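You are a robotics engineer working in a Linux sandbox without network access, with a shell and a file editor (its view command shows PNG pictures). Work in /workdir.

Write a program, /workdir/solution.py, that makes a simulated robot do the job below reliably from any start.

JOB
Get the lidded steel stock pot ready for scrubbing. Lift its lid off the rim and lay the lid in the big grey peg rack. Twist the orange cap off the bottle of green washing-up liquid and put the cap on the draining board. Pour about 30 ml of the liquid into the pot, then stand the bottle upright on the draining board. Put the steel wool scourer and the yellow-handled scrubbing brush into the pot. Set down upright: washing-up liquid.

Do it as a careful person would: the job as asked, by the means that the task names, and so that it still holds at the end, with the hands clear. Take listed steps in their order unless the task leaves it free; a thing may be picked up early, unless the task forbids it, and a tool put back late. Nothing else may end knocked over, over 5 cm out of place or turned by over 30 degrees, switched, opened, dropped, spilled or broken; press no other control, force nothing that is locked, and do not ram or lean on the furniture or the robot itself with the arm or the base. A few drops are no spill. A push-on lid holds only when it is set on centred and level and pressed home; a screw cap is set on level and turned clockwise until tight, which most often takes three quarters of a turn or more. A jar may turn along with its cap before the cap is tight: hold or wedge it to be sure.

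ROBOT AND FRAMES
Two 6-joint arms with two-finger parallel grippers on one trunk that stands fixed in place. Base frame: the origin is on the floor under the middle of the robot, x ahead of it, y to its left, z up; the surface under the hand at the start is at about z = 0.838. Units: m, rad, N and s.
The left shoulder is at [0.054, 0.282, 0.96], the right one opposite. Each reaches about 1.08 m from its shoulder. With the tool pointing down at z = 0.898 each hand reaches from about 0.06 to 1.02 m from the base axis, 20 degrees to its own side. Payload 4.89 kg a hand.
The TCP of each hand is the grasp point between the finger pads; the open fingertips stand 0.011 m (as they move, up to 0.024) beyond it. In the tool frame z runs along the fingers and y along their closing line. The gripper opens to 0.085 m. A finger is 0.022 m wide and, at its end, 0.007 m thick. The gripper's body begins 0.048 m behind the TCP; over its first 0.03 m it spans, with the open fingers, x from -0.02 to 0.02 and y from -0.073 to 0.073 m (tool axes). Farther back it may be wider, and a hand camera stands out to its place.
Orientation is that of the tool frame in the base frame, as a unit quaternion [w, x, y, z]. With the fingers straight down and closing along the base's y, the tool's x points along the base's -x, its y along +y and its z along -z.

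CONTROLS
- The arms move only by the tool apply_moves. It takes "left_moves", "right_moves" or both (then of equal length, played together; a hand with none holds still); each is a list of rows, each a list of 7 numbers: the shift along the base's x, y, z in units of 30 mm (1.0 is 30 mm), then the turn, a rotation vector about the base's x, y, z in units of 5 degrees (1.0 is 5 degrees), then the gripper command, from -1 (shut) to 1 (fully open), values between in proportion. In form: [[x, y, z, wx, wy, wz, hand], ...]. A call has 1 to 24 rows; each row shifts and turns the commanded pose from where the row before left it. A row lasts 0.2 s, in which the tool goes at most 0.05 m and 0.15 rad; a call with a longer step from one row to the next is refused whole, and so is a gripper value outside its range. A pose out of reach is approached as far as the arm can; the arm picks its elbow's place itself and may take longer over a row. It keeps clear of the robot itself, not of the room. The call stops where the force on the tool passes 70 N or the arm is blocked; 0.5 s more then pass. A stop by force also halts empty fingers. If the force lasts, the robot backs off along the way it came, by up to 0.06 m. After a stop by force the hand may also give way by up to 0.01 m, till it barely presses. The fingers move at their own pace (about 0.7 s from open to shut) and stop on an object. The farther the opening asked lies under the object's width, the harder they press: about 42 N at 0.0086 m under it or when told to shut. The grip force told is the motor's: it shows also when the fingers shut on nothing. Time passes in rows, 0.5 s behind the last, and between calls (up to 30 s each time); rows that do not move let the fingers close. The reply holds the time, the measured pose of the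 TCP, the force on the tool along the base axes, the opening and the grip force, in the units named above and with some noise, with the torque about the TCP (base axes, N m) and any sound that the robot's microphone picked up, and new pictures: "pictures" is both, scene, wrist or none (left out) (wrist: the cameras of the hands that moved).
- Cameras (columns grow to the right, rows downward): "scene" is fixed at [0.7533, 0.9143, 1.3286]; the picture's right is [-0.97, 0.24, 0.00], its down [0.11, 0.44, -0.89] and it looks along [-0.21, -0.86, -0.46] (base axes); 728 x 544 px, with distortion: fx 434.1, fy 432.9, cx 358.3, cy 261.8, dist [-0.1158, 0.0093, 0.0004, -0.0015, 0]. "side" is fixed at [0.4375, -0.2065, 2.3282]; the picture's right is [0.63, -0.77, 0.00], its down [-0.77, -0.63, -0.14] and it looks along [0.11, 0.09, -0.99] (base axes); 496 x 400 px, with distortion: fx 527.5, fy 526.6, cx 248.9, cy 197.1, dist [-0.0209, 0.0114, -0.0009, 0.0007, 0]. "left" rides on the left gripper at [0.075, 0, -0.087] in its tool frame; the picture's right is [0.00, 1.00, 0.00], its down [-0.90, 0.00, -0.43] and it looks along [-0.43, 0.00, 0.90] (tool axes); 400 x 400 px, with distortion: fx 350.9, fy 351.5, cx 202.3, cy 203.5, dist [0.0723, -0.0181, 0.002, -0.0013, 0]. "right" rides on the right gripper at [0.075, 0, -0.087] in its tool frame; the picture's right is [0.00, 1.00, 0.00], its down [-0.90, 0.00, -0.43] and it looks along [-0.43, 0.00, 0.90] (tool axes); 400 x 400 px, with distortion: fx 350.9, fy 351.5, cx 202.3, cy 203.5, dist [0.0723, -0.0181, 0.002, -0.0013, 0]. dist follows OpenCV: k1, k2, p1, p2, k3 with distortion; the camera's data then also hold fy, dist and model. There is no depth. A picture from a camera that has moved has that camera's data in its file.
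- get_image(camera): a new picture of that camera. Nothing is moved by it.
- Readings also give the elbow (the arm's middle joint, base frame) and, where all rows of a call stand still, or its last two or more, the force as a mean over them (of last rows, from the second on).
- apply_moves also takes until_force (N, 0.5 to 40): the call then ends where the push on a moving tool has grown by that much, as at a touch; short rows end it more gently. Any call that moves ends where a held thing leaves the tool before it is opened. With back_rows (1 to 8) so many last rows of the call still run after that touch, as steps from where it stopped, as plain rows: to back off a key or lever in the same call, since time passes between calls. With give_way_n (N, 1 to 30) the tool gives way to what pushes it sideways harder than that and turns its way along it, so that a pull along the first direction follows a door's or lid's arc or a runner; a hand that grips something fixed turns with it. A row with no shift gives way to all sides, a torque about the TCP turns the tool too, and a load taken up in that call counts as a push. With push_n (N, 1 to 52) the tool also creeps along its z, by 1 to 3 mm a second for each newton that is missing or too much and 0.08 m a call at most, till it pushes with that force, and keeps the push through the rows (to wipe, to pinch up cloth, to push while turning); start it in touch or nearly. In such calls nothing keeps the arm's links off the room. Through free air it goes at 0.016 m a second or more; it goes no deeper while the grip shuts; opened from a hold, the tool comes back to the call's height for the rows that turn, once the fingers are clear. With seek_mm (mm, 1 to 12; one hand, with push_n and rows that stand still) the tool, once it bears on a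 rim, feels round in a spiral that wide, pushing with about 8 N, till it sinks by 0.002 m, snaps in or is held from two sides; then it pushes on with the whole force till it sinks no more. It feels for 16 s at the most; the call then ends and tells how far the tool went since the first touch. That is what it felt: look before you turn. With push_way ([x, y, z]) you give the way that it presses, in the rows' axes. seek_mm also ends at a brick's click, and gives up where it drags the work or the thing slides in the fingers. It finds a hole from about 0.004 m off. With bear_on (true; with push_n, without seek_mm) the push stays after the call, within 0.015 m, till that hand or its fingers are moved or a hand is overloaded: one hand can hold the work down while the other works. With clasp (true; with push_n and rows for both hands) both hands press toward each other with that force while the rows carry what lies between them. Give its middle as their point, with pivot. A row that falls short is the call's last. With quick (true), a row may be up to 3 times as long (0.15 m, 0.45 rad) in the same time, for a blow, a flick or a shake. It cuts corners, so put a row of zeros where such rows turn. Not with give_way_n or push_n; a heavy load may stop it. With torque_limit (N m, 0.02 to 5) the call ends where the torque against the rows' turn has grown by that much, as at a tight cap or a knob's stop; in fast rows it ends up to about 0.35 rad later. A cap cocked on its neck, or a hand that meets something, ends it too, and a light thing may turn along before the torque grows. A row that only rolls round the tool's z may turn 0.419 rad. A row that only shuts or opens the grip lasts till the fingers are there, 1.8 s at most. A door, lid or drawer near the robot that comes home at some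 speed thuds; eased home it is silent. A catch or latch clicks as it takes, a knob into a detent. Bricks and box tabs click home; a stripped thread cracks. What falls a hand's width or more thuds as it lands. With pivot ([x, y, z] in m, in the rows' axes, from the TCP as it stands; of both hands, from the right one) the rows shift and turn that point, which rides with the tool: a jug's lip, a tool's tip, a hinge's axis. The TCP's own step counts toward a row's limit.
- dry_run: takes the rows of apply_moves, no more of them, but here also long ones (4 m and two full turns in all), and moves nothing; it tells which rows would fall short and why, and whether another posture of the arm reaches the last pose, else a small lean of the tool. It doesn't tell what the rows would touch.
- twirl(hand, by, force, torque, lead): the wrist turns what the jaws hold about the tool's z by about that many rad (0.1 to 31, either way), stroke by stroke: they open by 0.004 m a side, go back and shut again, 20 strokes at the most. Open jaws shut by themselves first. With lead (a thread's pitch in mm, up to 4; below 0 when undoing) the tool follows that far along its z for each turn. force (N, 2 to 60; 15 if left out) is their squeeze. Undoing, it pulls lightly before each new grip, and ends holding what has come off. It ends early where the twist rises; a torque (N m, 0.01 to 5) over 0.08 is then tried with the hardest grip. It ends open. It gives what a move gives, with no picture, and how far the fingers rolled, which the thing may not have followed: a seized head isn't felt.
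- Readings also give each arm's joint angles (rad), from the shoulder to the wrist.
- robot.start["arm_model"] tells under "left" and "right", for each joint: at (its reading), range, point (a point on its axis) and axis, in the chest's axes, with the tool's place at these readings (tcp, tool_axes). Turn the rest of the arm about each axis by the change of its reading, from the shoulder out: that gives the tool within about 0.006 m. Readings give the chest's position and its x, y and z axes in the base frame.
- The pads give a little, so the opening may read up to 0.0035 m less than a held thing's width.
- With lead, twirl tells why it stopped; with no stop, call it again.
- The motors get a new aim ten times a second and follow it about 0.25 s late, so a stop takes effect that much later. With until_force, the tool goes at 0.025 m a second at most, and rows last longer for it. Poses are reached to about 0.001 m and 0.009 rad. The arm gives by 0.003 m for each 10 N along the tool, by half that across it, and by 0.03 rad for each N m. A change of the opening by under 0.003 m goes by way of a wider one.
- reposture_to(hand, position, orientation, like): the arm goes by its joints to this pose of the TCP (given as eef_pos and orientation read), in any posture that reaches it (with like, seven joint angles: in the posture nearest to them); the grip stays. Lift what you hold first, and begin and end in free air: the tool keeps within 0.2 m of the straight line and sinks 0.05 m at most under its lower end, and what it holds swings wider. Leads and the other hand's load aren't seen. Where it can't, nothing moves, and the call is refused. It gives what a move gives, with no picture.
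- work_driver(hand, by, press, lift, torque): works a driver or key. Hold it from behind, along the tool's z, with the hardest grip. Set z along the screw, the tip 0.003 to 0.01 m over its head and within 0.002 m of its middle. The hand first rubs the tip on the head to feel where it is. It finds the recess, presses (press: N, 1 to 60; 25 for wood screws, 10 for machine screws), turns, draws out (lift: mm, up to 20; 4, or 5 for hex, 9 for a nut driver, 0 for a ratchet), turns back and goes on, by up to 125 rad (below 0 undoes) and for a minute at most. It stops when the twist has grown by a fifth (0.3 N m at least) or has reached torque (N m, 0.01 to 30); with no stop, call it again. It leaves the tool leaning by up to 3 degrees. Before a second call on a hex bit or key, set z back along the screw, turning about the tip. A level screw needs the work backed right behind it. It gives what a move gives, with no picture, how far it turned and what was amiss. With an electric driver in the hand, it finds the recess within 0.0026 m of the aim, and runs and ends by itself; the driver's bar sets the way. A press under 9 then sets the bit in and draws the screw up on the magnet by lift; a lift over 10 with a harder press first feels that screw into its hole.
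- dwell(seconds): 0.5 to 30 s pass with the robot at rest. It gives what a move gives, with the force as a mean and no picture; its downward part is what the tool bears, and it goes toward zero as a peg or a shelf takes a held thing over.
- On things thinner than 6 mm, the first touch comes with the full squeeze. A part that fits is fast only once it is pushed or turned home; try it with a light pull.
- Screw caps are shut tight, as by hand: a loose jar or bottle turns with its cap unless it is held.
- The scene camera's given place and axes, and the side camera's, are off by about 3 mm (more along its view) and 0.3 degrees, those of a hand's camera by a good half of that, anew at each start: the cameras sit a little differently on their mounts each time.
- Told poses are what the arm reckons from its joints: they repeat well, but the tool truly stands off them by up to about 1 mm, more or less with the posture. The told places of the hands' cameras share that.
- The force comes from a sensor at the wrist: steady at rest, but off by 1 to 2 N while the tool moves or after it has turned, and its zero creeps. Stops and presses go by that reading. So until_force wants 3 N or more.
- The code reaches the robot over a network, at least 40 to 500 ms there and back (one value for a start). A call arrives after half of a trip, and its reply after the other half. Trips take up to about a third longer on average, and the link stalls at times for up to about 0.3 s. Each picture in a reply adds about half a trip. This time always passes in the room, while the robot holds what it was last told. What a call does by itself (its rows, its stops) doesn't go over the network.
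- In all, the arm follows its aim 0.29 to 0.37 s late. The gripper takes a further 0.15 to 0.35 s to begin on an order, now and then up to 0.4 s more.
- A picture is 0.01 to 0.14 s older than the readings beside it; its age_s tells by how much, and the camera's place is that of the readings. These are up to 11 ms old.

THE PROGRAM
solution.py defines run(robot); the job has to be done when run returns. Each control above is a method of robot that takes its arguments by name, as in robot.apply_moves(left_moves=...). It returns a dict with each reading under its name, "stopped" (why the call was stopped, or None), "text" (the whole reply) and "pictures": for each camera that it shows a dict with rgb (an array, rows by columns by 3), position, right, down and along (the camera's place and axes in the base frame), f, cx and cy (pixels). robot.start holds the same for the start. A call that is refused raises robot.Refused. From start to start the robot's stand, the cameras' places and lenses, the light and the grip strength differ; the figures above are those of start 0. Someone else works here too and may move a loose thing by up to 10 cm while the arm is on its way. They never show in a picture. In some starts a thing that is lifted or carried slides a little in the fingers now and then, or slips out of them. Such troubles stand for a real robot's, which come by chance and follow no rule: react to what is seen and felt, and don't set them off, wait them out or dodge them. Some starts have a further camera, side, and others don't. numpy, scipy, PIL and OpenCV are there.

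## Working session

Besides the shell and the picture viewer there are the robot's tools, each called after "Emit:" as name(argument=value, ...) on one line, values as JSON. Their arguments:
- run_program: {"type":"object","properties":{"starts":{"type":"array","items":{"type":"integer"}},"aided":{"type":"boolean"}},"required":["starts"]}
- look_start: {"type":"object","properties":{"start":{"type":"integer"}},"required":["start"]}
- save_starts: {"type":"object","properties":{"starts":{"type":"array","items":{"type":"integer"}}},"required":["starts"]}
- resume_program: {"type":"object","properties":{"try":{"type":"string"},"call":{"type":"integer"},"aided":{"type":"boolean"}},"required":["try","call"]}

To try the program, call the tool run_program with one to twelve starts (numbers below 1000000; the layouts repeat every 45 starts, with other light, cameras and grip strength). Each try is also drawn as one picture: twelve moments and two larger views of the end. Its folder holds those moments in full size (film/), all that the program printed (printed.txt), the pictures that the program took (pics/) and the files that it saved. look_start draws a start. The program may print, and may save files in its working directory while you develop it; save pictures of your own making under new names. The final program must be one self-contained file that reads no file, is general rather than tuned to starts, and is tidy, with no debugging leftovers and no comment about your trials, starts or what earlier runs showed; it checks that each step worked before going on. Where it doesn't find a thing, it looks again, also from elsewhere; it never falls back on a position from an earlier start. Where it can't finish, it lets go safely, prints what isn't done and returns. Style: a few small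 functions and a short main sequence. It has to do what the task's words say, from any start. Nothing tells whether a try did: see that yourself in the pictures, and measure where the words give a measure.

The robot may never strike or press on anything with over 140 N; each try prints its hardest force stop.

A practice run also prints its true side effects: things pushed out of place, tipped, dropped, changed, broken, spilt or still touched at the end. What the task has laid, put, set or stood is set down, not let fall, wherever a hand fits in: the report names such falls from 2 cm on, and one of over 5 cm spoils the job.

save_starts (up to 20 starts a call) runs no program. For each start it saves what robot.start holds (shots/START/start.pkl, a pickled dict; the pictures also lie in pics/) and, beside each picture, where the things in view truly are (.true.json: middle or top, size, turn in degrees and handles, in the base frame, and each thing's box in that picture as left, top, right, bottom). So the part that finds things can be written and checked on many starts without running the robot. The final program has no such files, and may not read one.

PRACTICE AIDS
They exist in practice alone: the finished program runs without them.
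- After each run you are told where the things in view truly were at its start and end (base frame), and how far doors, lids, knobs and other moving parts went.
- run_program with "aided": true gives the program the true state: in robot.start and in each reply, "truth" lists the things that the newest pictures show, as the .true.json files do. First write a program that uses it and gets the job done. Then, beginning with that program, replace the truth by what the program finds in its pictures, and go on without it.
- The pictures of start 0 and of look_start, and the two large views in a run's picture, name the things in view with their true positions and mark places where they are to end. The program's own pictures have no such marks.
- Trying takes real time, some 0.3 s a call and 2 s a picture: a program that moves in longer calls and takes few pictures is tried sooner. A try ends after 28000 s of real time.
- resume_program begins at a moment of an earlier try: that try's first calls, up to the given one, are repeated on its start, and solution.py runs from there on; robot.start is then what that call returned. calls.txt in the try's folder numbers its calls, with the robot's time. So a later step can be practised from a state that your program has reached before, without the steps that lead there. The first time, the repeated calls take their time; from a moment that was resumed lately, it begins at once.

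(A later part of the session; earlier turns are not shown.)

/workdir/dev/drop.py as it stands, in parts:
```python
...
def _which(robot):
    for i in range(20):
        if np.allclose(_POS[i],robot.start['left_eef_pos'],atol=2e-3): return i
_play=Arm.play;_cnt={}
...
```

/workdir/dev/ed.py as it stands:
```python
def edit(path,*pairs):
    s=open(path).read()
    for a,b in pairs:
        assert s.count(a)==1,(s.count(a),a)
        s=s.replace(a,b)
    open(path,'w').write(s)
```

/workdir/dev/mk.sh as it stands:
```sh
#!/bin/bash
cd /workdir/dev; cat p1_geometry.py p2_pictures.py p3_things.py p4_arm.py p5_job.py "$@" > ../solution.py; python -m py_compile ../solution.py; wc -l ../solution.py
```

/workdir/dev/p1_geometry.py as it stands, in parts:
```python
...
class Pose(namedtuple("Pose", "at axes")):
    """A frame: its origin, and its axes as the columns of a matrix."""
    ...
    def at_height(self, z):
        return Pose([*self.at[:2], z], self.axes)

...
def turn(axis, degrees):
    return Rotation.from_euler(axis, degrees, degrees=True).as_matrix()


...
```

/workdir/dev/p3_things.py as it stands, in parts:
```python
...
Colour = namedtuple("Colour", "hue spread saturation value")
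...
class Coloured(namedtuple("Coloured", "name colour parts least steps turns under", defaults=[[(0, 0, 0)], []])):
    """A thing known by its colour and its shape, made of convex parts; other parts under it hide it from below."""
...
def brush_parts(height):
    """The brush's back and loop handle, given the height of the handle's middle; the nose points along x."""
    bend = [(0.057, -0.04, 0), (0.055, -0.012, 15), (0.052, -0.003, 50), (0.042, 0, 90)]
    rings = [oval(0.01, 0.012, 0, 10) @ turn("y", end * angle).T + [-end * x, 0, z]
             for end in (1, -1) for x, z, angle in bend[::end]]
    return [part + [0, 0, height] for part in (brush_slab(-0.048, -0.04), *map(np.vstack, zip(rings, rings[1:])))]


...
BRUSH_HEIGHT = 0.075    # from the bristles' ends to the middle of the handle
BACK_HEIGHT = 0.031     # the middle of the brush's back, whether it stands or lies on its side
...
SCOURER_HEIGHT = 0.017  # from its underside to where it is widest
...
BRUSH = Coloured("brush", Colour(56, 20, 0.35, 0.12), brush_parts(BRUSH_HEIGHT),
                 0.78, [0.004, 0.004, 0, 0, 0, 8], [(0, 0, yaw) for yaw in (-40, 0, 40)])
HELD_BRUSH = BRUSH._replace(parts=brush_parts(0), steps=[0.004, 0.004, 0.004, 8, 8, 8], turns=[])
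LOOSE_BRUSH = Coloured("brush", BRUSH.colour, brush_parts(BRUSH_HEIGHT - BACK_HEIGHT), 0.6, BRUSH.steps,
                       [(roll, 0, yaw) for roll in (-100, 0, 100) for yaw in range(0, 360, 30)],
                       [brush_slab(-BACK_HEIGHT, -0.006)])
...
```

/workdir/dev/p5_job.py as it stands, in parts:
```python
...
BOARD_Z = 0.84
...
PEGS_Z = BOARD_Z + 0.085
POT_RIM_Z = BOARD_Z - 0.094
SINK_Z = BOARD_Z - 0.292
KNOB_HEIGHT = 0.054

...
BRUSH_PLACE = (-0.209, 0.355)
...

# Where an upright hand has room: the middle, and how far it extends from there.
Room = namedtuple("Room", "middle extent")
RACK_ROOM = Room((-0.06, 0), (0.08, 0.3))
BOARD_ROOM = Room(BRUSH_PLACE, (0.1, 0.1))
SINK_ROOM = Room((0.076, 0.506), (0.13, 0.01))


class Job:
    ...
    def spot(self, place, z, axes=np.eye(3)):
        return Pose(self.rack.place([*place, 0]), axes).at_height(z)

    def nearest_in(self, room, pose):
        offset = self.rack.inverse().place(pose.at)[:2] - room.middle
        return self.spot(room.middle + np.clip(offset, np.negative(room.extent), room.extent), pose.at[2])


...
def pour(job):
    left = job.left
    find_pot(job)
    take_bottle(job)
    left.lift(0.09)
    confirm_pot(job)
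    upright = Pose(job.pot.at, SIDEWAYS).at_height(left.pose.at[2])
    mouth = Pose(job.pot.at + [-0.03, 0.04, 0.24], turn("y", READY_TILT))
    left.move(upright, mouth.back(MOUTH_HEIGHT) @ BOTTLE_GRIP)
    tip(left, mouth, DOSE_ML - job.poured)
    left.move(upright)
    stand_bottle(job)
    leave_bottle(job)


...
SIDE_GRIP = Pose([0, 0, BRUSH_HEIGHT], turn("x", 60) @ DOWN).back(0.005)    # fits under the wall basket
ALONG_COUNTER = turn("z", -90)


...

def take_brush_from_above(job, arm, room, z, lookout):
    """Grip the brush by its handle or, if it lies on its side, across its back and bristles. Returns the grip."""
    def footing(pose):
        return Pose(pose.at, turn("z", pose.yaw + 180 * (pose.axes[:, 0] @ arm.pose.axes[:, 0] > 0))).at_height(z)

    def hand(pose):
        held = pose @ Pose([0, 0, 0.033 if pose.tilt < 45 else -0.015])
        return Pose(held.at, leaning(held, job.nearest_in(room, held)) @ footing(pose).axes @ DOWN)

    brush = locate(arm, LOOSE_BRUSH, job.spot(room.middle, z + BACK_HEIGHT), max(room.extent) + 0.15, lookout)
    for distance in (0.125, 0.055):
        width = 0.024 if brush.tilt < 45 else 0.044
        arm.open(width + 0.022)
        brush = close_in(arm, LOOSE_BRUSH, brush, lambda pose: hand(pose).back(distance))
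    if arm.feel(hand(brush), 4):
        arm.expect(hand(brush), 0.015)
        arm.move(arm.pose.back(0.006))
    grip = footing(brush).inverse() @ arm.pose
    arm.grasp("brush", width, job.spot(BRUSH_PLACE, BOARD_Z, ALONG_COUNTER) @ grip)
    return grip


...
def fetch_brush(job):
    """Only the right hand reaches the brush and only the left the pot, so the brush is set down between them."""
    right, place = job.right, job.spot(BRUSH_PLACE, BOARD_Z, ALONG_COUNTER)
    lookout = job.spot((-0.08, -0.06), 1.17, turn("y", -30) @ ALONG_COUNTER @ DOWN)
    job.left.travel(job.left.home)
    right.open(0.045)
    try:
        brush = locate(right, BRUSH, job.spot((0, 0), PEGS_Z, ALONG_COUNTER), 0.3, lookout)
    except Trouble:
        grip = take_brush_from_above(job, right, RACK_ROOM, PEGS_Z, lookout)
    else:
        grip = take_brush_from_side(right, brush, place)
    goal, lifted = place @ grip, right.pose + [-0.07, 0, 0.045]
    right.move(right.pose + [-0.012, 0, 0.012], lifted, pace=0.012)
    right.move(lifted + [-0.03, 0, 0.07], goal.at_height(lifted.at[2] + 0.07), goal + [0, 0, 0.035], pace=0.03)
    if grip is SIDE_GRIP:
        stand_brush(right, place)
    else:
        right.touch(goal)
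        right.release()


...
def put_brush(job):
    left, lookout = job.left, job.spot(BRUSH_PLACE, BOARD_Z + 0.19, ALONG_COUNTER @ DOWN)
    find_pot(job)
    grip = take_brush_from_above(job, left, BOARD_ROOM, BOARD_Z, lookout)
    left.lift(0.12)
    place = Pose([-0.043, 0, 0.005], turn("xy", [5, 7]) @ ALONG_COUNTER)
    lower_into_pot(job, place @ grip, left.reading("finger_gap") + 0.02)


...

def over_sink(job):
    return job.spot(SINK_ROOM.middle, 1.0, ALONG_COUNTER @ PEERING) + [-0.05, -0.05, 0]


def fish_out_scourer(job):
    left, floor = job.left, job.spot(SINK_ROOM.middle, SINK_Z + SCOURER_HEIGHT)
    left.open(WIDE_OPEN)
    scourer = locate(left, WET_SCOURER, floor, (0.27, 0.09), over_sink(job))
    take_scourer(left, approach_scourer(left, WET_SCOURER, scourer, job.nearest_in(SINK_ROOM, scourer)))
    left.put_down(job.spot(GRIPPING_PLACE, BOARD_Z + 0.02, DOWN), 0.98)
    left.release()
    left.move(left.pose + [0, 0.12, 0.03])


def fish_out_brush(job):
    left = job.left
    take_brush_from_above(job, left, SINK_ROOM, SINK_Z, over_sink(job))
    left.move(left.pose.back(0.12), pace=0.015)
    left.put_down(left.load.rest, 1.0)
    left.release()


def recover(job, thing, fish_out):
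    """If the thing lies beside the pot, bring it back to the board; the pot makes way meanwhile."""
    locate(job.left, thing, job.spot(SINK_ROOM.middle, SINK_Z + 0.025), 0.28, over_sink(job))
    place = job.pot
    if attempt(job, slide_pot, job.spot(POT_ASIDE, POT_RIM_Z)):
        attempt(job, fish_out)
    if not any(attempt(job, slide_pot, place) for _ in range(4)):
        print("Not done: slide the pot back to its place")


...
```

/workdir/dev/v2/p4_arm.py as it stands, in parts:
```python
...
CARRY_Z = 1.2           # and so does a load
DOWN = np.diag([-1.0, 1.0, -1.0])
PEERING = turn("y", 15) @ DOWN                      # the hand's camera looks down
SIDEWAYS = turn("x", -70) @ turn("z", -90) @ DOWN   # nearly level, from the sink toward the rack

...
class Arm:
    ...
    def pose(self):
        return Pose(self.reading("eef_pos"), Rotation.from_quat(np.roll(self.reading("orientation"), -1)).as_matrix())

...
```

View /tmp/sheet.png

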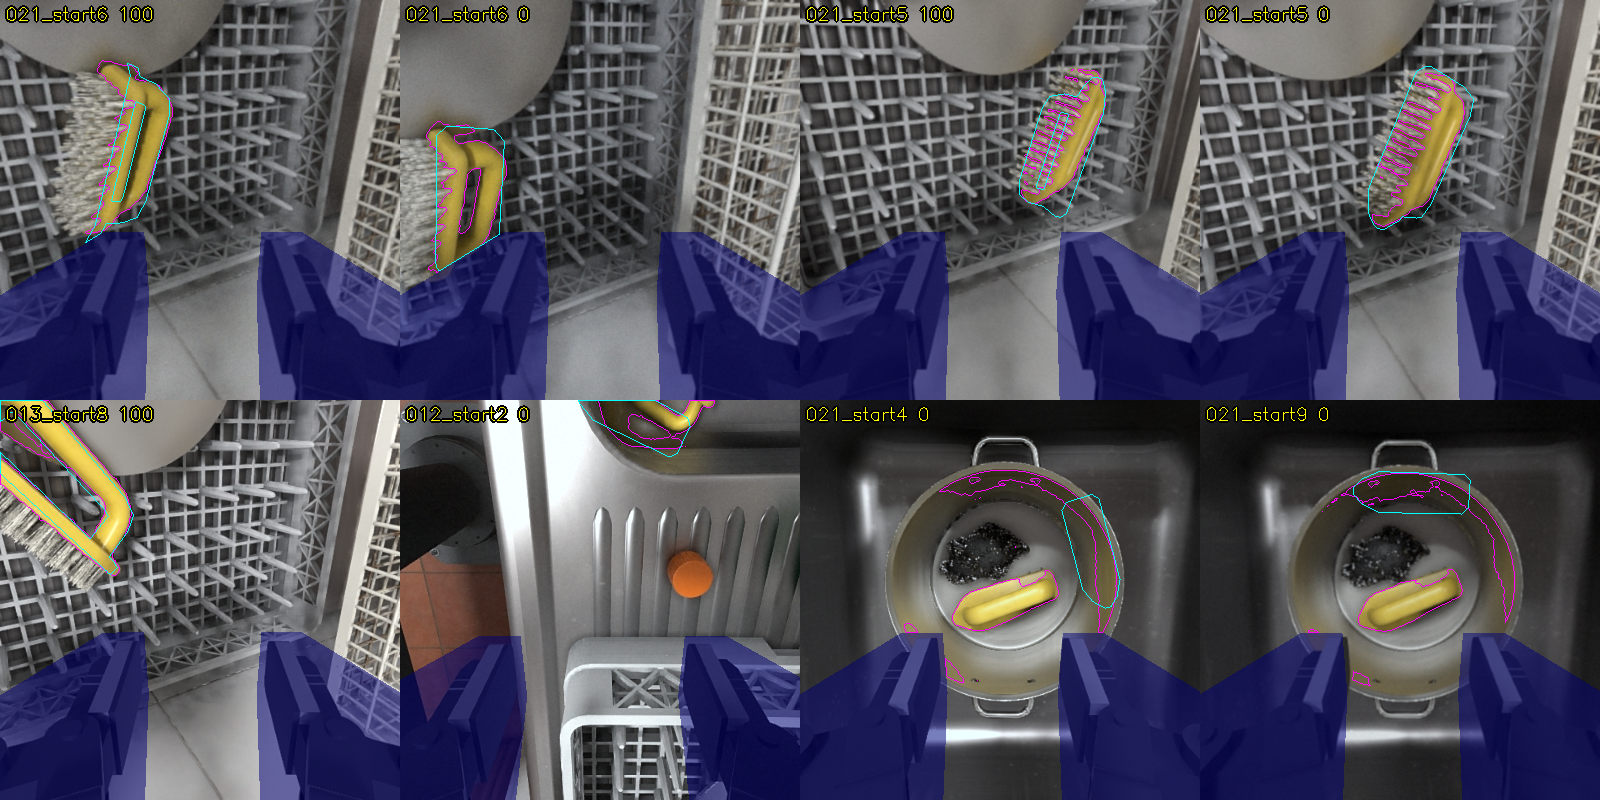

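```bash
cd /workdir/dev; python - <<'E'
from ed import edit
edit('p3_things.py',('LOOSE_BRUSH = Coloured("brush", BRUSH.colour,','LOOSE_BRUSH = Coloured("brush", Colour(56, 20, 0.4, 0.3),'),
('''brush_parts(BRUSH_HEIGHT - BACK_HEIGHT), 0.6, BRUSH.steps,
                       [''','''brush_parts(BRUSH_HEIGHT - BACK_HEIGHT), 0.5, BRUSH.steps,
                       ['''))
edit('p5_job.py',
('''# Where an upright hand has room: the middle, and how far it extends from there.
Room = namedtuple("Room", "middle extent")
RACK_ROOM = Room((-0.06, 0), (0.08, 0.3))
BOARD_ROOM = Room(BRUSH_PLACE, (0.1, 0.1))
SINK_ROOM = Room((0.076, 0.506), (0.13, 0.01))
''','''# Where an upright hand has room: the middle, the floor's height, and how far the room extends from the middle.
Room = namedtuple("Room", "middle z extent")
RACK_ROOM = Room((-0.02, -0.05), PEGS_Z, (0.06, 0.15))
BOARD_ROOM = Room(BRUSH_PLACE, BOARD_Z, (0.05, 0.02))
SINK_ROOM = Room((0.076, 0.506), BOARD_Z - 0.292, (0.13, 0.01))
'''),
('SINK_Z = BOARD_Z - 0.292\n',''),
('''    def nearest_in(self, room, pose):''','''    def floor(self, room):
        return self.spot(room.middle, room.z)

    def lookout(self, room):
        return self.spot(room.middle, max(room.z + 0.22, 1.0), ALONG_COUNTER @ PEERING) + [-0.02, -0.05, 0]

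    def nearest_in(self, room, pose):'''),
('ALONG_COUNTER = turn("z", -90)\n',''),
('def take_brush_from_above(job, arm, room, z, lookout):','def take_brush_from_above(job, arm, room):'),
('''        return Pose(pose.at, turn("z", pose.yaw + 180 * (pose.axes[:, 0] @ arm.pose.axes[:, 0] > 0))).at_height(z)
''','''        reversed_to_hand = pose.axes[:, 0] @ arm.pose.axes[:, 0] > 0
        return Pose(pose.at, turn("z", pose.yaw + 180 * reversed_to_hand)).at_height(room.z)
'''),
('job.spot(room.middle, z + BACK_HEIGHT), max(room.extent) + 0.15, lookout)','job.floor(room) + [0, 0, BACK_HEIGHT], max(room.extent) + 0.15, job.lookout(room))'),
('RACK_ROOM, PEGS_Z, lookout)','RACK_ROOM)'),
('''    left, lookout = job.left, job.spot(BRUSH_PLACE, BOARD_Z + 0.19, ALONG_COUNTER @ DOWN)
''','''    left = job.left
'''),
('BOARD_ROOM, BOARD_Z, lookout)','BOARD_ROOM)'),
('''def over_sink(job):
    return job.spot(SINK_ROOM.middle, 1.0, ALONG_COUNTER @ PEERING) + [-0.05, -0.05, 0]


''',''),
('job.spot(SINK_ROOM.middle, SINK_Z + SCOURER_HEIGHT)','job.floor(SINK_ROOM) + [0, 0, SCOURER_HEIGHT]'),
('(0.27, 0.09), over_sink(job))','(0.27, 0.09), job.lookout(SINK_ROOM))'),
('SINK_ROOM, SINK_Z, over_sink(job))','SINK_ROOM)'),
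('job.spot(SINK_ROOM.middle, SINK_Z + 0.025), 0.28, over_sink(job))','job.floor(SINK_ROOM) + [0, 0, 0.025], 0.28, job.lookout(SINK_ROOM))'))
edit('p4_arm.py',('DOWN = np.diag([-1.0, 1.0, -1.0])\n','DOWN = np.diag([-1.0, 1.0, -1.0])\nALONG_COUNTER = turn("z", -90)\n'))
E
cat > plan.py <<'E'
_PLAN={3:[('brush','l',2,.35)],4:[('brush','l',2,.5),('brush','r',2,.8)],5:[('brush','l',2,.25),('scourer','l',2,1)],6:[('scourer','l',3,.3),('brush','l',1,.9)],
9:[('scourer','l',3,.5),('brush','l',2,.6)],12:[('brush','r',3,.5),('brush','l',2,.45)],14:[('brush','r',4,.95),('scourer','l',3,.15)],8:[('brush','l',2,.42)]}
_SKIP={k:(2,3) for k in _PLAN}
E
sed -i 's/atol=2e-3/atol=3e-4/' drop.py; ./mk.sh wrap.py pos.py plan.py drop.py
```

```text
993 ../solution.py
```

Emit:
run_program(starts=[3,4,5,6,8,9,12,14], aided=true)

```text
start 3: the program ran to its end; ended at 1350 s after 604 calls; force stops 0; side effects: none; picture: runs/024_start3/film.png
truly, at the start (base frame, m): stock pot lid middle [0.596, 0.313, 0.768], turned -90.0 degrees; grey peg rack top [0.634, -0.316, 0.852], turned -90.0 degrees; washing-up liquid middle [0.63, 0.01, 0.96], turned -90.0 degrees; stock pot middle [0.604, 0.317, 0.65], turned 0.0 degrees; draining board top [0.64, -0.25, 0.84], turned -90.0 degrees; steel wool scourer middle [0.8, 0.01, 0.854], turned 0.0 degrees; scrubbing brush middle [0.76, -0.417, 0.967], turned -90.0 degrees; lid middle [0.63, 0.01, 1.071], turned -90.0 degrees
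truly, at the end (base frame, m): stock pot lid middle [0.607, -0.205, 0.955], turned -90.0 degrees; grey peg rack top [0.634, -0.316, 0.852], turned -90.0 degrees; washing-up liquid middle [0.63, 0.01, 0.96], turned -90.0 degrees; stock pot middle [0.564, 0.296, 0.648], turned -5.0 degrees; draining board top [0.64, -0.25, 0.84], turned -90.0 degrees; steel wool scourer middle [0.612, 0.322, 0.575], turned 26.0 degrees; stock pot top [0.567, 0.299, 0.558], turned -5.0 degrees; scrubbing brush middle [0.505, 0.151, 0.576], turned -23.0 degrees; lid middle [0.63, 0.01, 1.071], turned -90.0 degrees; swing spout middle [0.927, 0.408, 1.15], turned to 0.0 degrees (shut 0.0, open 125.0)
truly, parts that move: swing spout turns from 0 (shut) to 125 (open) degrees: 0 at the start, 0 to 0 on the way, 0 at the end; dishwasher drain key slides from 0 (shut) to 2 (open) mm: -0 at the start, -0 to -0 on the way, -0 at the end; dishwasher cycle key slides from 0 (shut) to 2 (open) mm: -0 at the start, -0 to -0 on the way, -0 at the end; soap button slides from 0 (shut) to 12 (open) mm: -0 at the start, -0 to -0 on the way, -0 at the end; spout tap lever turns from 0 (shut) to 100 (open) degrees: 0 at the start, 0 to 0 on the way, 0 at the end; cold tap lever turns from 0 (shut) to 100 (open) degrees: 100 at the start, 100 to 100 on the way, 100 at the end; dishwasher power key slides from 0 (shut) to 2 (open) mm: -0 at the start, -0 to -0 on the way, -0 at the end; sink lamp switch turns from -5 (shut) to 5 (open) degrees: 5 at the start, 5 to 5 on the way, 5 at the end
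Trouble: the brush is not in the fingers
Trouble: the brush is not where it was
Trouble: the brush is not to be seen
Trouble: the brush is not where it was
Trouble: the brush is not where it was
Trouble: the brush is not where it was
Trouble: the brush is not to be seen
Trouble: the brush is not where it was
Trouble: the brush is not to be seen
Trouble: the brush is not where it was
Trouble: the brush is not to be seen
Trouble: the brush is not where it was
Not done: put the brush into the pot

start 4: the program ran to its end; ended at 566 s after 378 calls; force stops 0; side effects: scrub brush on the floor; scrub brush was dropped, not set down; scrubbing brush was let fall 89 cm into its place; picture: runs/024_start4/film.png
truly, at the start (base frame, m): stock pot lid middle [0.596, 0.413, 0.768], turned -90.0 degrees; grey peg rack top [0.634, -0.216, 0.852], turned -90.0 degrees; washing-up liquid middle [0.63, 0.11, 0.96], turned -90.0 degrees; stock pot middle [0.604, 0.417, 0.65], turned 0.0 degrees; draining board top [0.64, -0.15, 0.84], turned -90.0 degrees; steel wool scourer middle [0.8, 0.11, 0.854], turned 0.0 degrees; scrubbing brush middle [0.76, -0.317, 0.967], turned -90.0 degrees; lid middle [0.63, 0.11, 1.071], turned -90.0 degrees
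truly, at the end (base frame, m): stock pot lid middle [0.613, -0.114, 0.955], turned -90.0 degrees; grey peg rack top [0.634, -0.216, 0.852], turned -90.0 degrees; washing-up liquid middle [0.63, 0.11, 0.96], turned -90.0 degrees; stock pot middle [0.604, 0.417, 0.65], turned 0.0 degrees; draining board top [0.64, -0.15, 0.84], turned -90.0 degrees; steel wool scourer middle [0.8, 0.11, 0.854], turned 0.0 degrees; stock pot top [0.609, 0.419, 0.559], turned 0.0 degrees; scrubbing brush middle [0.179, -0.296, 0.042], turned 51.0 degrees; lid middle [0.63, 0.11, 1.071], turned -90.0 degrees
truly, parts that move: swing spout turns from 0 (shut) to 125 (open) degrees: 0 at the start, 0 to 0 on the way, 0 at the end; soap button slides from 0 (shut) to 12 (open) mm: -0 at the start, -0 to -0 on the way, -0 at the end; spout tap lever turns from 0 (shut) to 100 (open) degrees: 0 at the start, 0 to 0 on the way, 0 at the end; cold tap lever turns from 0 (shut) to 100 (open) degrees: 100 at the start, 100 to 100 on the way, 100 at the end; sink lamp switch turns from -5 (shut) to 5 (open) degrees: 5 at the start, 5 to 5 on the way, 5 at the end; soap dispenser lid turns from 0 (shut) to 80 (open) degrees: -0 at the start, -0 to -0 on the way, -0 at the end
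Trouble: the right hand fell short: out of reach
Trouble: the brush is not to be seen
Trouble: the brush is not to be seen
Trouble: the right hand fell short: stopped in row 3 (right hand): the arm was blocked; the commanded pose is now the measured one
Trouble: the right hand fell short: stopped in row 3 (right hand): the arm was blocked (forearm on something outside); the commanded pose is now the measured one
Trouble: the brush is not to be seen
Trouble: the brush is not to be seen
Trouble: the right hand fell short: stopped in row 3 (right hand): the arm was blocked (forearm on something outside); the commanded pose is now the measured one
Trouble: the right hand fell short: stopped in row 3 (right hand): the arm was blocked; the commanded pose is now the measured one
Trouble: the brush is not to be seen
Trouble: the brush is not to be seen
Trouble: the right hand fell short: stopped in row 3 (right hand): the arm was blocked; the commanded pose is now the measured one
Trouble: the right hand fell short: stopped in row 3 (right hand): the arm was blocked; the commanded pose is now the measured one
Trouble: the brush is not to be seen
Trouble: the brush is not to be seen
Trouble: the right hand fell short: stopped in row 3 (right hand): the arm was blocked; the commanded pose is now the measured one
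Trouble: the right hand fell short: stopped in row 3 (right hand): the arm was blocked (forearm on something outside); the commanded pose is now the measured one
Trouble: the brush is not to be seen
Trouble: the brush is not to be seen
Trouble: the right hand fell short: stopped in row 3 (right hand): the arm was blocked; the commanded pose is now the measured one
Trouble: the right hand fell short: stopped in row 3 (right hand): the arm was blocked (forearm on something outside); the commanded pose is now the measured one
Trouble: the brush is not to be seen
Trouble: the brush is not to be seen
Not done: bring the brush within reach; put the scourer into the pot; put the brush into the pot

start 5: the program ran to its end; ended at 820 s after 386 calls; force stops 0; side effects: none; picture: runs/024_start5/film.png
truly, at the start (base frame, m): stock pot lid middle [0.596, 0.363, 0.768], turned -90.0 degrees; grey peg rack top [0.634, -0.266, 0.852], turned -90.0 degrees; washing-up liquid middle [0.63, 0.06, 0.96], turned -90.0 degrees; stock pot middle [0.604, 0.367, 0.65], turned 0.0 degrees; draining board top [0.64, -0.2, 0.84], turned -90.0 degrees; steel wool scourer middle [0.8, 0.06, 0.854], turned 0.0 degrees; scrubbing brush middle [0.76, -0.367, 0.967], turned -90.0 degrees; lid middle [0.63, 0.06, 1.071], turned -90.0 degrees
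truly, at the end (base frame, m): stock pot lid middle [0.609, -0.161, 0.955], turned -90.0 degrees; grey peg rack top [0.634, -0.266, 0.852], turned -90.0 degrees; washing-up liquid middle [0.63, 0.06, 0.96], turned -90.0 degrees; stock pot middle [0.603, 0.355, 0.65], turned -6.0 degrees; draining board top [0.64, -0.2, 0.84], turned -90.0 degrees; steel wool scourer middle [0.64, 0.614, 0.578], turned 4.0 degrees; stock pot top [0.607, 0.359, 0.559], turned -6.0 degrees; scrubbing brush middle [0.424, 0.084, 0.882], turned -92.0 degrees; lid middle [0.63, 0.06, 1.071], turned -90.0 degrees; swing spout middle [0.927, 0.458, 1.15], turned to 0.0 degrees (shut 0.0, open 125.0)
truly, parts that move: swing spout turns from 0 (shut) to 125 (open) degrees: 0 at the start, 0 to 0 on the way, 0 at the end; soap button slides from 0 (shut) to 12 (open) mm: -0 at the start, -0 to -0 on the way, -0 at the end; spout tap lever turns from 0 (shut) to 100 (open) degrees: 0 at the start, 0 to 0 on the way, 0 at the end; cold tap lever turns from 0 (shut) to 100 (open) degrees: 100 at the start, 100 to 100 on the way, 100 at the end; sink lamp switch turns from -5 (shut) to 5 (open) degrees: 5 at the start, 5 to 5 on the way, 5 at the end; soap dispenser lid turns from 0 (shut) to 80 (open) degrees: -0 at the start, -0 to -0 on the way, -0 at the end; hot tap lever turns from 0 (shut) to 100 (open) degrees: 0 at the start, 0 to 0 on the way, 0 at the end
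Trouble: the scourer is not in the fingers
Trouble: the scourer is not to be seen
Trouble: the scourer is not to be seen
Trouble: the scourer is not to be seen
Trouble: the scourer is not to be seen
Trouble: the scourer is not to be seen
Trouble: the scourer is not to be seen
Trouble: the scourer is not to be seen
Trouble: the scourer is not to be seen
Trouble: the scourer is not to be seen
Trouble: the scourer is not to be seen
Trouble: the scourer is not to be seen
Not done: put the scourer into the pot; put the brush into the pot

start 6: the program ran to its end; ended at 545 s after 289 calls; force stops 1, the hardest at 70 N; side effects: none; picture: runs/024_start6/film.png
truly, at the start (base frame, m): stock pot lid middle [0.596, 0.313, 0.768], turned -90.0 degrees; grey peg rack top [0.634, -0.316, 0.852], turned -90.0 degrees; washing-up liquid middle [0.63, 0.01, 0.96], turned -90.0 degrees; stock pot middle [0.604, 0.317, 0.65], turned 0.0 degrees; draining board top [0.64, -0.25, 0.84], turned -90.0 degrees; steel wool scourer middle [0.8, 0.01, 0.854], turned 0.0 degrees; scrubbing brush middle [0.76, -0.417, 0.967], turned -90.0 degrees; lid middle [0.63, 0.01, 1.071], turned -90.0 degrees
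truly, at the end (base frame, m): stock pot lid middle [0.606, -0.21, 0.955], turned -90.0 degrees; washing-up liquid middle [0.63, 0.01, 0.96], turned -90.0 degrees; stock pot middle [0.606, 0.312, 0.65], turned -6.0 degrees; draining board top [0.64, -0.25, 0.84], turned -90.0 degrees; steel wool scourer middle [0.651, 0.338, 0.577], turned -154.0 degrees; stock pot top [0.61, 0.315, 0.559], turned -6.0 degrees; scrubbing brush middle [0.59, 0.284, 0.599], turned -49.0 degrees; lid middle [0.63, 0.01, 1.071], turned -90.0 degrees; swing spout middle [0.927, 0.408, 1.15], turned to 0.0 degrees (shut 0.0, open 125.0); spout tap lever middle [0.978, 0.509, 1.037], turned to 0.0 degrees (shut 0.0, open 100.0); cold tap lever middle [0.967, 0.517, 0.91], turned to 100.0 degrees (shut 0.0, open 100.0); soap button middle [0.966, 0.406, 1.203], slid to -0.0 (shut 0.0, open 0.012); worn yellow sponge middle [0.982, 0.126, 0.862]
truly, parts that move: swing spout turns from 0 (shut) to 125 (open) degrees: 0 at the start, 0 to 0 on the way, 0 at the end; soap button slides from 0 (shut) to 12 (open) mm: -0 at the start, -0 to -0 on the way, -0 at the end; spout tap lever turns from 0 (shut) to 100 (open) degrees: 0 at the start, 0 to 0 on the way, 0 at the end; cold tap lever turns from 0 (shut) to 100 (open) degrees: 100 at the start, 100 to 100 on the way, 100 at the end; sink lamp switch turns from -5 (shut) to 5 (open) degrees: 5 at the start, 5 to 5 on the way, 5 at the end; soap dispenser lid turns from 0 (shut) to 80 (open) degrees: -0 at the start, -0 to -0 on the way, -0 at the end; spray gun trigger turns from 0 (shut) to 5 (open) degrees: -0 at the start, -0 to -0 on the way, -0 at the end; hot tap lever turns from 0 (shut) to 100 (open) degrees: 0 at the start, 0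 to 0 on the way, 0 at the end
Trouble: the scourer is not in the fingers
Trouble: the brush is not in the fingers
Trouble: the brush is not to be seen
The pot is ready for scrubbing.

start 8: the program ran to its end; ended at 1061 s after 596 calls; force stops 3, the hardest at 83 N; side effects: stock pot was pushed out of place; stock pot was dropped, not set down; picture: runs/024_start8/film.png
truly, at the start (base frame, m): stock pot lid middle [0.596, 0.363, 0.768], turned -90.0 degrees; grey peg rack top [0.634, -0.266, 0.852], turned -90.0 degrees; washing-up liquid middle [0.63, 0.06, 0.96], turned -90.0 degrees; stock pot middle [0.604, 0.367, 0.65], turned 0.0 degrees; draining board top [0.64, -0.2, 0.84], turned -90.0 degrees; steel wool scourer middle [0.8, 0.06, 0.854], turned 0.0 degrees; scrubbing brush middle [0.76, -0.367, 0.967], turned -90.0 degrees; lid middle [0.63, 0.06, 1.071], turned -90.0 degrees; grey peg rack middle [0.634, -0.266, 0.891], turned -90.0 degrees
truly, at the end (base frame, m): stock pot lid middle [0.609, -0.166, 0.955], turned -90.0 degrees; grey peg rack top [0.634, -0.266, 0.852], turned -90.0 degrees; washing-up liquid middle [0.63, 0.06, 0.96], turned -90.0 degrees; stock pot middle [0.564, 0.311, 0.672], turned 45.0 degrees; draining board top [0.64, -0.2, 0.84], turned -90.0 degrees; steel wool scourer middle [0.611, 0.344, 0.577], turned 139.0 degrees; stock pot top [0.556, 0.284, 0.586], turned 45.0 degrees; scrubbing brush middle [0.573, 0.203, 0.574], turned 180.0 degrees; lid middle [0.63, 0.06, 1.071], turned -90.0 degrees; swing spout middle [0.927, 0.458, 1.15], turned to 0.0 degrees (shut 0.0, open 125.0)
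truly, parts that move: swing spout turns from 0 (shut) to 125 (open) degrees: 0 at the start, 0 to 0 on the way, 0 at the end; soap button slides from 0 (shut) to 12 (open) mm: -0 at the start, -0 to -0 on the way, -0 at the end; spout tap lever turns from 0 (shut) to 100 (open) degrees: 0 at the start, 0 to 0 on the way, 0 at the end; cold tap lever turns from 0 (shut) to 100 (open) degrees: 100 at the start, 100 to 100 on the way, 100 at the end; sink lamp switch turns from -5 (shut) to 5 (open) degrees: 5 at the start, 5 to 5 on the way, 5 at the end; soap dispenser lid turns from 0 (shut) to 80 (open) degrees: -0 at the start, -0 to -0 on the way, -0 at the end; spray gun trigger turns from 0 (shut) to 5 (open) degrees: -0 at the start, -0 to -0 on the way, -0 at the end
Trouble: the brush is not in the fingers
Trouble: the left hand fell short: stopped in row 2 (left hand): the force on the tool changed by as much as was asked; the commanded pose now lies on the row's line, as far along as the tool got
Trouble: the brush is not to be seen
Trouble: the left hand fell short: stopped in row 2 (left hand): the force on the tool passed its limit at 70 N (the readings are from after the stop); the commanded pose is now the measured one
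Trouble: the brush is not to be seen
Trouble: the left hand fell short: stopped in row 2 (left hand): the force on the tool passed its limit at 70 N (the readings are from after the stop); the commanded pose is now the measured one
Trouble: the brush is not to be seen
Trouble: the left hand fell short: stopped in row 3 (left hand): the force on the tool changed by as much as was asked; the commanded pose now lies on the row's line, as far along as the tool got
Trouble: the brush is not where it was
Trouble: the left hand fell short: stopped in row 3 (left hand): the force on the tool changed by as much as was asked; the commanded pose now lies on the row's line, as far along as the tool got
Trouble: the brush is not to be seen
Trouble: the left hand fell short: stopped in row 8 (left hand): the force on the tool passed its limit at 83 N (the readings are from after the stop); the commanded pose is now the measured one
Trouble: the left hand fell short: stopped in row 4 (left hand): the held thing left the tool; the commanded pose is now the measured one
Trouble: the open pot is not to be seen
Not done: put the brush into the pot

start 9: the program ran to its end; ended at 1176 s after 621 calls; force stops 6, the hardest at 106 N; side effects: stock pot was pushed out of place; stock pot was dropped, not set down; picture: runs/024_start9/film.png
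truly, at the start (base frame, m): stock pot lid middle [0.596, 0.313, 0.768], turned -90.0 degrees; grey peg rack top [0.634, -0.316, 0.852], turned -90.0 degrees; washing-up liquid middle [0.63, 0.01, 0.96], turned -90.0 degrees; stock pot middle [0.604, 0.317, 0.65], turned 0.0 degrees; draining board top [0.64, -0.25, 0.84], turned -90.0 degrees; steel wool scourer middle [0.8, 0.01, 0.854], turned 0.0 degrees; scrubbing brush middle [0.76, -0.417, 0.967], turned -90.0 degrees; lid middle [0.63, 0.01, 1.071], turned -90.0 degrees
truly, at the end (base frame, m): stock pot lid middle [0.608, -0.212, 0.955], turned -90.0 degrees; grey peg rack top [0.634, -0.316, 0.852], turned -90.0 degrees; washing-up liquid middle [0.63, 0.01, 0.96], turned -90.0 degrees; stock pot middle [0.56, 0.251, 0.644], turned -25.0 degrees; draining board top [0.64, -0.25, 0.84], turned -90.0 degrees; steel wool scourer middle [0.854, 0.217, 0.564], turned 81.0 degrees; stock pot top [0.56, 0.251, 0.553], turned -25.0 degrees; scrubbing brush middle [0.421, 0.029, 0.882], turned -89.0 degrees; lid middle [0.63, 0.01, 1.071], turned -90.0 degrees; swing spout middle [0.92, 0.411, 1.15], turned to 2.3 degrees (shut 0.0, open 125.0)
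truly, parts that move: swing spout turns from 0 (shut) to 125 (open) degrees: 0 at the start, 0 to 2.7 on the way, 2.3 at the end; soap button slides from 0 (shut) to 12 (open) mm: -0 at the start, -0 to -0 on the way, -0 at the end; spout tap lever turns from 0 (shut) to 100 (open) degrees: 0 at the start, 0 to 0 on the way, 0 at the end; cold tap lever turns from 0 (shut) to 100 (open) degrees: 100 at the start, 100 to 100 on the way, 100 at the end; sink lamp switch turns from -5 (shut) to 5 (open) degrees: 5 at the start, 5 to 5 on the way, 5 at the end; soap dispenser lid turns from 0 (shut) to 80 (open) degrees: -0 at the start, -0 to -0 on the way, -0 at the end
Trouble: the scourer is not in the fingers
Trouble: the scourer is not in the fingers
Trouble: the scourer is not to be seen
Trouble: the left hand fell short: stopped in row 9 (left hand): the force on the tool passed its limit at 70 N (the readings are from after the stop); the commanded pose is now the measured one
Trouble: the scourer is not to be seen
Trouble: the left hand fell short: stopped in row 12 (left hand): the force on the tool passed its limit at 70 N (the readings are from after the stop); the commanded pose is now the measured one
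Trouble: the scourer is not to be seen
Trouble: the left hand fell short: stopped in row 8 (left hand): the force on the tool changed by as much as was asked; the commanded pose now lies on the row's line, as far along as the tool got
Trouble: the scourer is not to be seen
Trouble: the left hand fell short: stopped in row 1 (left hand): the force on the tool passed its limit at 70 N (the readings are from after the stop); the commanded pose is now the measured one
Trouble: the left hand fell short: stopped in row 11 (left hand): the force on the tool passed its limit at 106 N (the readings are from after the stop); the commanded pose is now the measured one
Trouble: the left hand fell short: out of reach
Trouble: the left hand fell short: out of reach
Trouble: the left hand fell short: out of reach
Not done: slide the pot back to its place
Trouble: the scourer is not to be seen
Trouble: the left hand fell short: stopped in row 8 (left hand): the force on the tool passed its limit at 75 N (the readings are from after the stop); the commanded pose is now the measured one
Trouble: the left hand fell short: stopped in row 4 (left hand): the held thing left the tool; the commanded pose is now the measured one
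Not done: put the scourer into the pot; put the brush into the pot

start 12: the program ran to its end; ended at 575 s after 380 calls; force stops 0; side effects: scrub brush on the floor; picture: runs/024_start12/film.png
truly, at the start (base frame, m): stock pot lid middle [0.596, 0.313, 0.768], turned -90.0 degrees; grey peg rack top [0.634, -0.316, 0.852], turned -90.0 degrees; washing-up liquid middle [0.63, 0.01, 0.96], turned -90.0 degrees; stock pot middle [0.604, 0.317, 0.65], turned 0.0 degrees; draining board top [0.64, -0.25, 0.84], turned -90.0 degrees; steel wool scourer middle [0.8, 0.01, 0.854], turned 0.0 degrees; scrubbing brush middle [0.76, -0.417, 0.967], turned -90.0 degrees; lid middle [0.63, 0.01, 1.071], turned -90.0 degrees
truly, at the end (base frame, m): stock pot lid middle [0.609, -0.208, 0.955], turned -90.0 degrees; washing-up liquid middle [0.63, 0.01, 0.96], turned -90.0 degrees; stock pot middle [0.604, 0.317, 0.65], turned 0.0 degrees; draining board top [0.64, -0.25, 0.84], turned -90.0 degrees; steel wool scourer middle [0.8, 0.01, 0.854], turned 0.0 degrees; stock pot top [0.609, 0.32, 0.559], turned 0.0 degrees; scrubbing brush middle [0.229, -0.385, 0.026], turned 130.0 degrees; lid middle [0.63, 0.01, 1.071], turned -90.0 degrees; swing spout middle [0.927, 0.408, 1.15], turned to 0.0 degrees (shut 0.0, open 125.0)
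truly, parts that move: swing spout turns from 0 (shut) to 125 (open) degrees: 0 at the start, 0 to 0 on the way, 0 at the end; soap button slides from 0 (shut) to 12 (open) mm: -0 at the start, -0 to -0 on the way, -0 at the end; spout tap lever turns from 0 (shut) to 100 (open) degrees: 0 at the start, 0 to 0 on the way, 0 at the end; cold tap lever turns from 0 (shut) to 100 (open) degrees: 100 at the start, 100 to 100 on the way, 100 at the end; sink lamp switch turns from -5 (shut) to 5 (open) degrees: 5 at the start, 5 to 5 on the way, 5 at the end; soap dispenser lid turns from 0 (shut) to 80 (open) degrees: -0 at the start, -0 to -0 on the way, -0 at the end
Trouble: the right hand fell short: out of reach
Trouble: the brush is not to be seen
Trouble: the brush is not to be seen
Trouble: the right hand fell short: stopped in row 5 (right hand): the arm was blocked; the commanded pose is now the measured one
Trouble: the brush is not to be seen
Trouble: the brush is not to be seen
Trouble: the right hand fell short: stopped in row 5 (right hand): the arm was blocked; the commanded pose is now the measured one
Trouble: the brush is not to be seen
Trouble: the brush is not to be seen
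Trouble: the right hand fell short: stopped in row 5 (right hand): the arm was blocked; the commanded pose is now the measured one
Trouble: the brush is not to be seen
Trouble: the brush is not to be seen
Trouble: the right hand fell short: stopped in row 5 (right hand): the arm was blocked (forearm on something outside); the commanded pose is now the measured one
Trouble: the brush is not to be seen
Trouble: the brush is not to be seen
Trouble: the right hand fell short: stopped in row 5 (right hand): the arm was blocked (forearm on something outside); the commanded pose is now the measured one
Trouble: the brush is not to be seen
Trouble: the brush is not to be seen
Not done: bring the brush within reach; put the scourer into the pot; put the brush into the pot

start 14: the program ran to its end; ended at 1256 s after 590 calls; force stops 2, the hardest at 70 N; side effects: stock pot was pushed out of place; picture: runs/024_start14/film.png
truly, at the start (base frame, m): stock pot lid middle [0.596, 0.363, 0.768], turned -90.0 degrees; grey peg rack top [0.634, -0.266, 0.852], turned -90.0 degrees; washing-up liquid middle [0.63, 0.06, 0.96], turned -90.0 degrees; stock pot middle [0.604, 0.367, 0.65], turned 0.0 degrees; draining board top [0.64, -0.2, 0.84], turned -90.0 degrees; steel wool scourer middle [0.8, 0.06, 0.854], turned 0.0 degrees; scrubbing brush middle [0.76, -0.367, 0.967], turned -90.0 degrees; lid middle [0.63, 0.06, 1.071], turned -90.0 degrees
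truly, at the end (base frame, m): stock pot lid middle [0.605, -0.163, 0.955], turned -90.0 degrees; grey peg rack top [0.634, -0.266, 0.852], turned -90.0 degrees; washing-up liquid middle [0.63, 0.06, 0.96], turned -90.0 degrees; stock pot middle [0.592, 0.277, 0.644], turned -21.0 degrees; draining board top [0.64, -0.2, 0.84], turned -90.0 degrees; steel wool scourer middle [0.792, 0.324, 0.562], turned 29.0 degrees; stock pot top [0.592, 0.277, 0.553], turned -21.0 degrees; scrubbing brush middle [0.399, 0.075, 0.887], turned -100.0 degrees; lid middle [0.63, 0.06, 1.071], turned -90.0 degrees; swing spout middle [0.927, 0.458, 1.15], turned to 0.0 degrees (shut 0.0, open 125.0)
truly, parts that move: swing spout turns from 0 (shut) to 125 (open) degrees: 0 at the start, 0 to 0 on the way, 0 at the end; soap button slides from 0 (shut) to 12 (open) mm: -0 at the start, -0 to -0 on the way, -0 at the end; spout tap lever turns from 0 (shut) to 100 (open) degrees: 0 at the start, 0 to 0 on the way, 0 at the end; cold tap lever turns from 0 (shut) to 100 (open) degrees: 100 at the start, 100 to 100 on the way, 100 at the end; sink lamp switch turns from -5 (shut) to 5 (open) degrees: 5 at the start, 5 to 5 on the way, 5 at the end; soap dispenser lid turns from 0 (shut) to 80 (open) degrees: -0 at the start, -0 to -0 on the way, -0 at the end
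e commanded pose now lies on the row's line, as far along as the tool got
Trouble: the left hand fell short: stopped in row 3 (left hand): the force on the tool changed by as much as was asked; the commanded pose now lies on the row's line, as far along as the tool got
Not done: slide the pot back to its place
Trouble: the scourer is not to be seen
Trouble: the left hand fell short: stopped in row 2 (left hand): the force on the tool changed by as much as was asked; the commanded pose now lies on the row's line, as far along as the tool got
Trouble: the left hand fell short: stopped in row 6 (left hand): the force on the tool passed its limit at 70 N (the readings are from after the stop); the commanded pose is now the measured one
Trouble: the left hand fell short: stopped in row 3 (left hand): the force on the tool changed by as much as was asked; the commanded pose now lies on the row's line, as far along as the tool got
Trouble: the left hand fell short: stopped in row 3 (left hand): the force on the tool changed by as much as was asked; the commanded pose now lies on the row's line, as far along as the tool got
Trouble: the left hand fell short: stopped in row 3 (left hand): the force on the tool changed by as much as was asked; the commanded pose now lies on the row's line, as far along as the tool got
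Not done: slide the pot back to its place
Trouble: the scourer is not to be seen
Trouble: the left hand fell short: stopped in row 4 (left hand): the force on the tool changed by as much as was asked; the commanded pose now lies on the row's line, as far along as the tool got
Trouble: the left hand fell short: stopped in row 3 (left hand): the force on the tool changed by as much as was asked; the commanded pose now lies on the row's line, as far along as the tool got
Trouble: the left hand fell short: stopped in row 2 (left hand): the force on the tool changed by as much as was asked; the commanded pose now lies on the row's line, as far along as the tool got
Trouble: the left hand fell short: stopped in row 3 (left hand): the force on the tool changed by as much as was asked; the commanded pose now lies on the row's line, as far along as the tool got
Trouble: the left hand fell short: stopped in row 3 (left hand): the force on the tool changed by as much as was asked; the commanded pose now lies on the row's line, as far along as the tool got
Not done: slide the pot back to its place
Not done: put the scourer into the pot; put the brush into the pot
```

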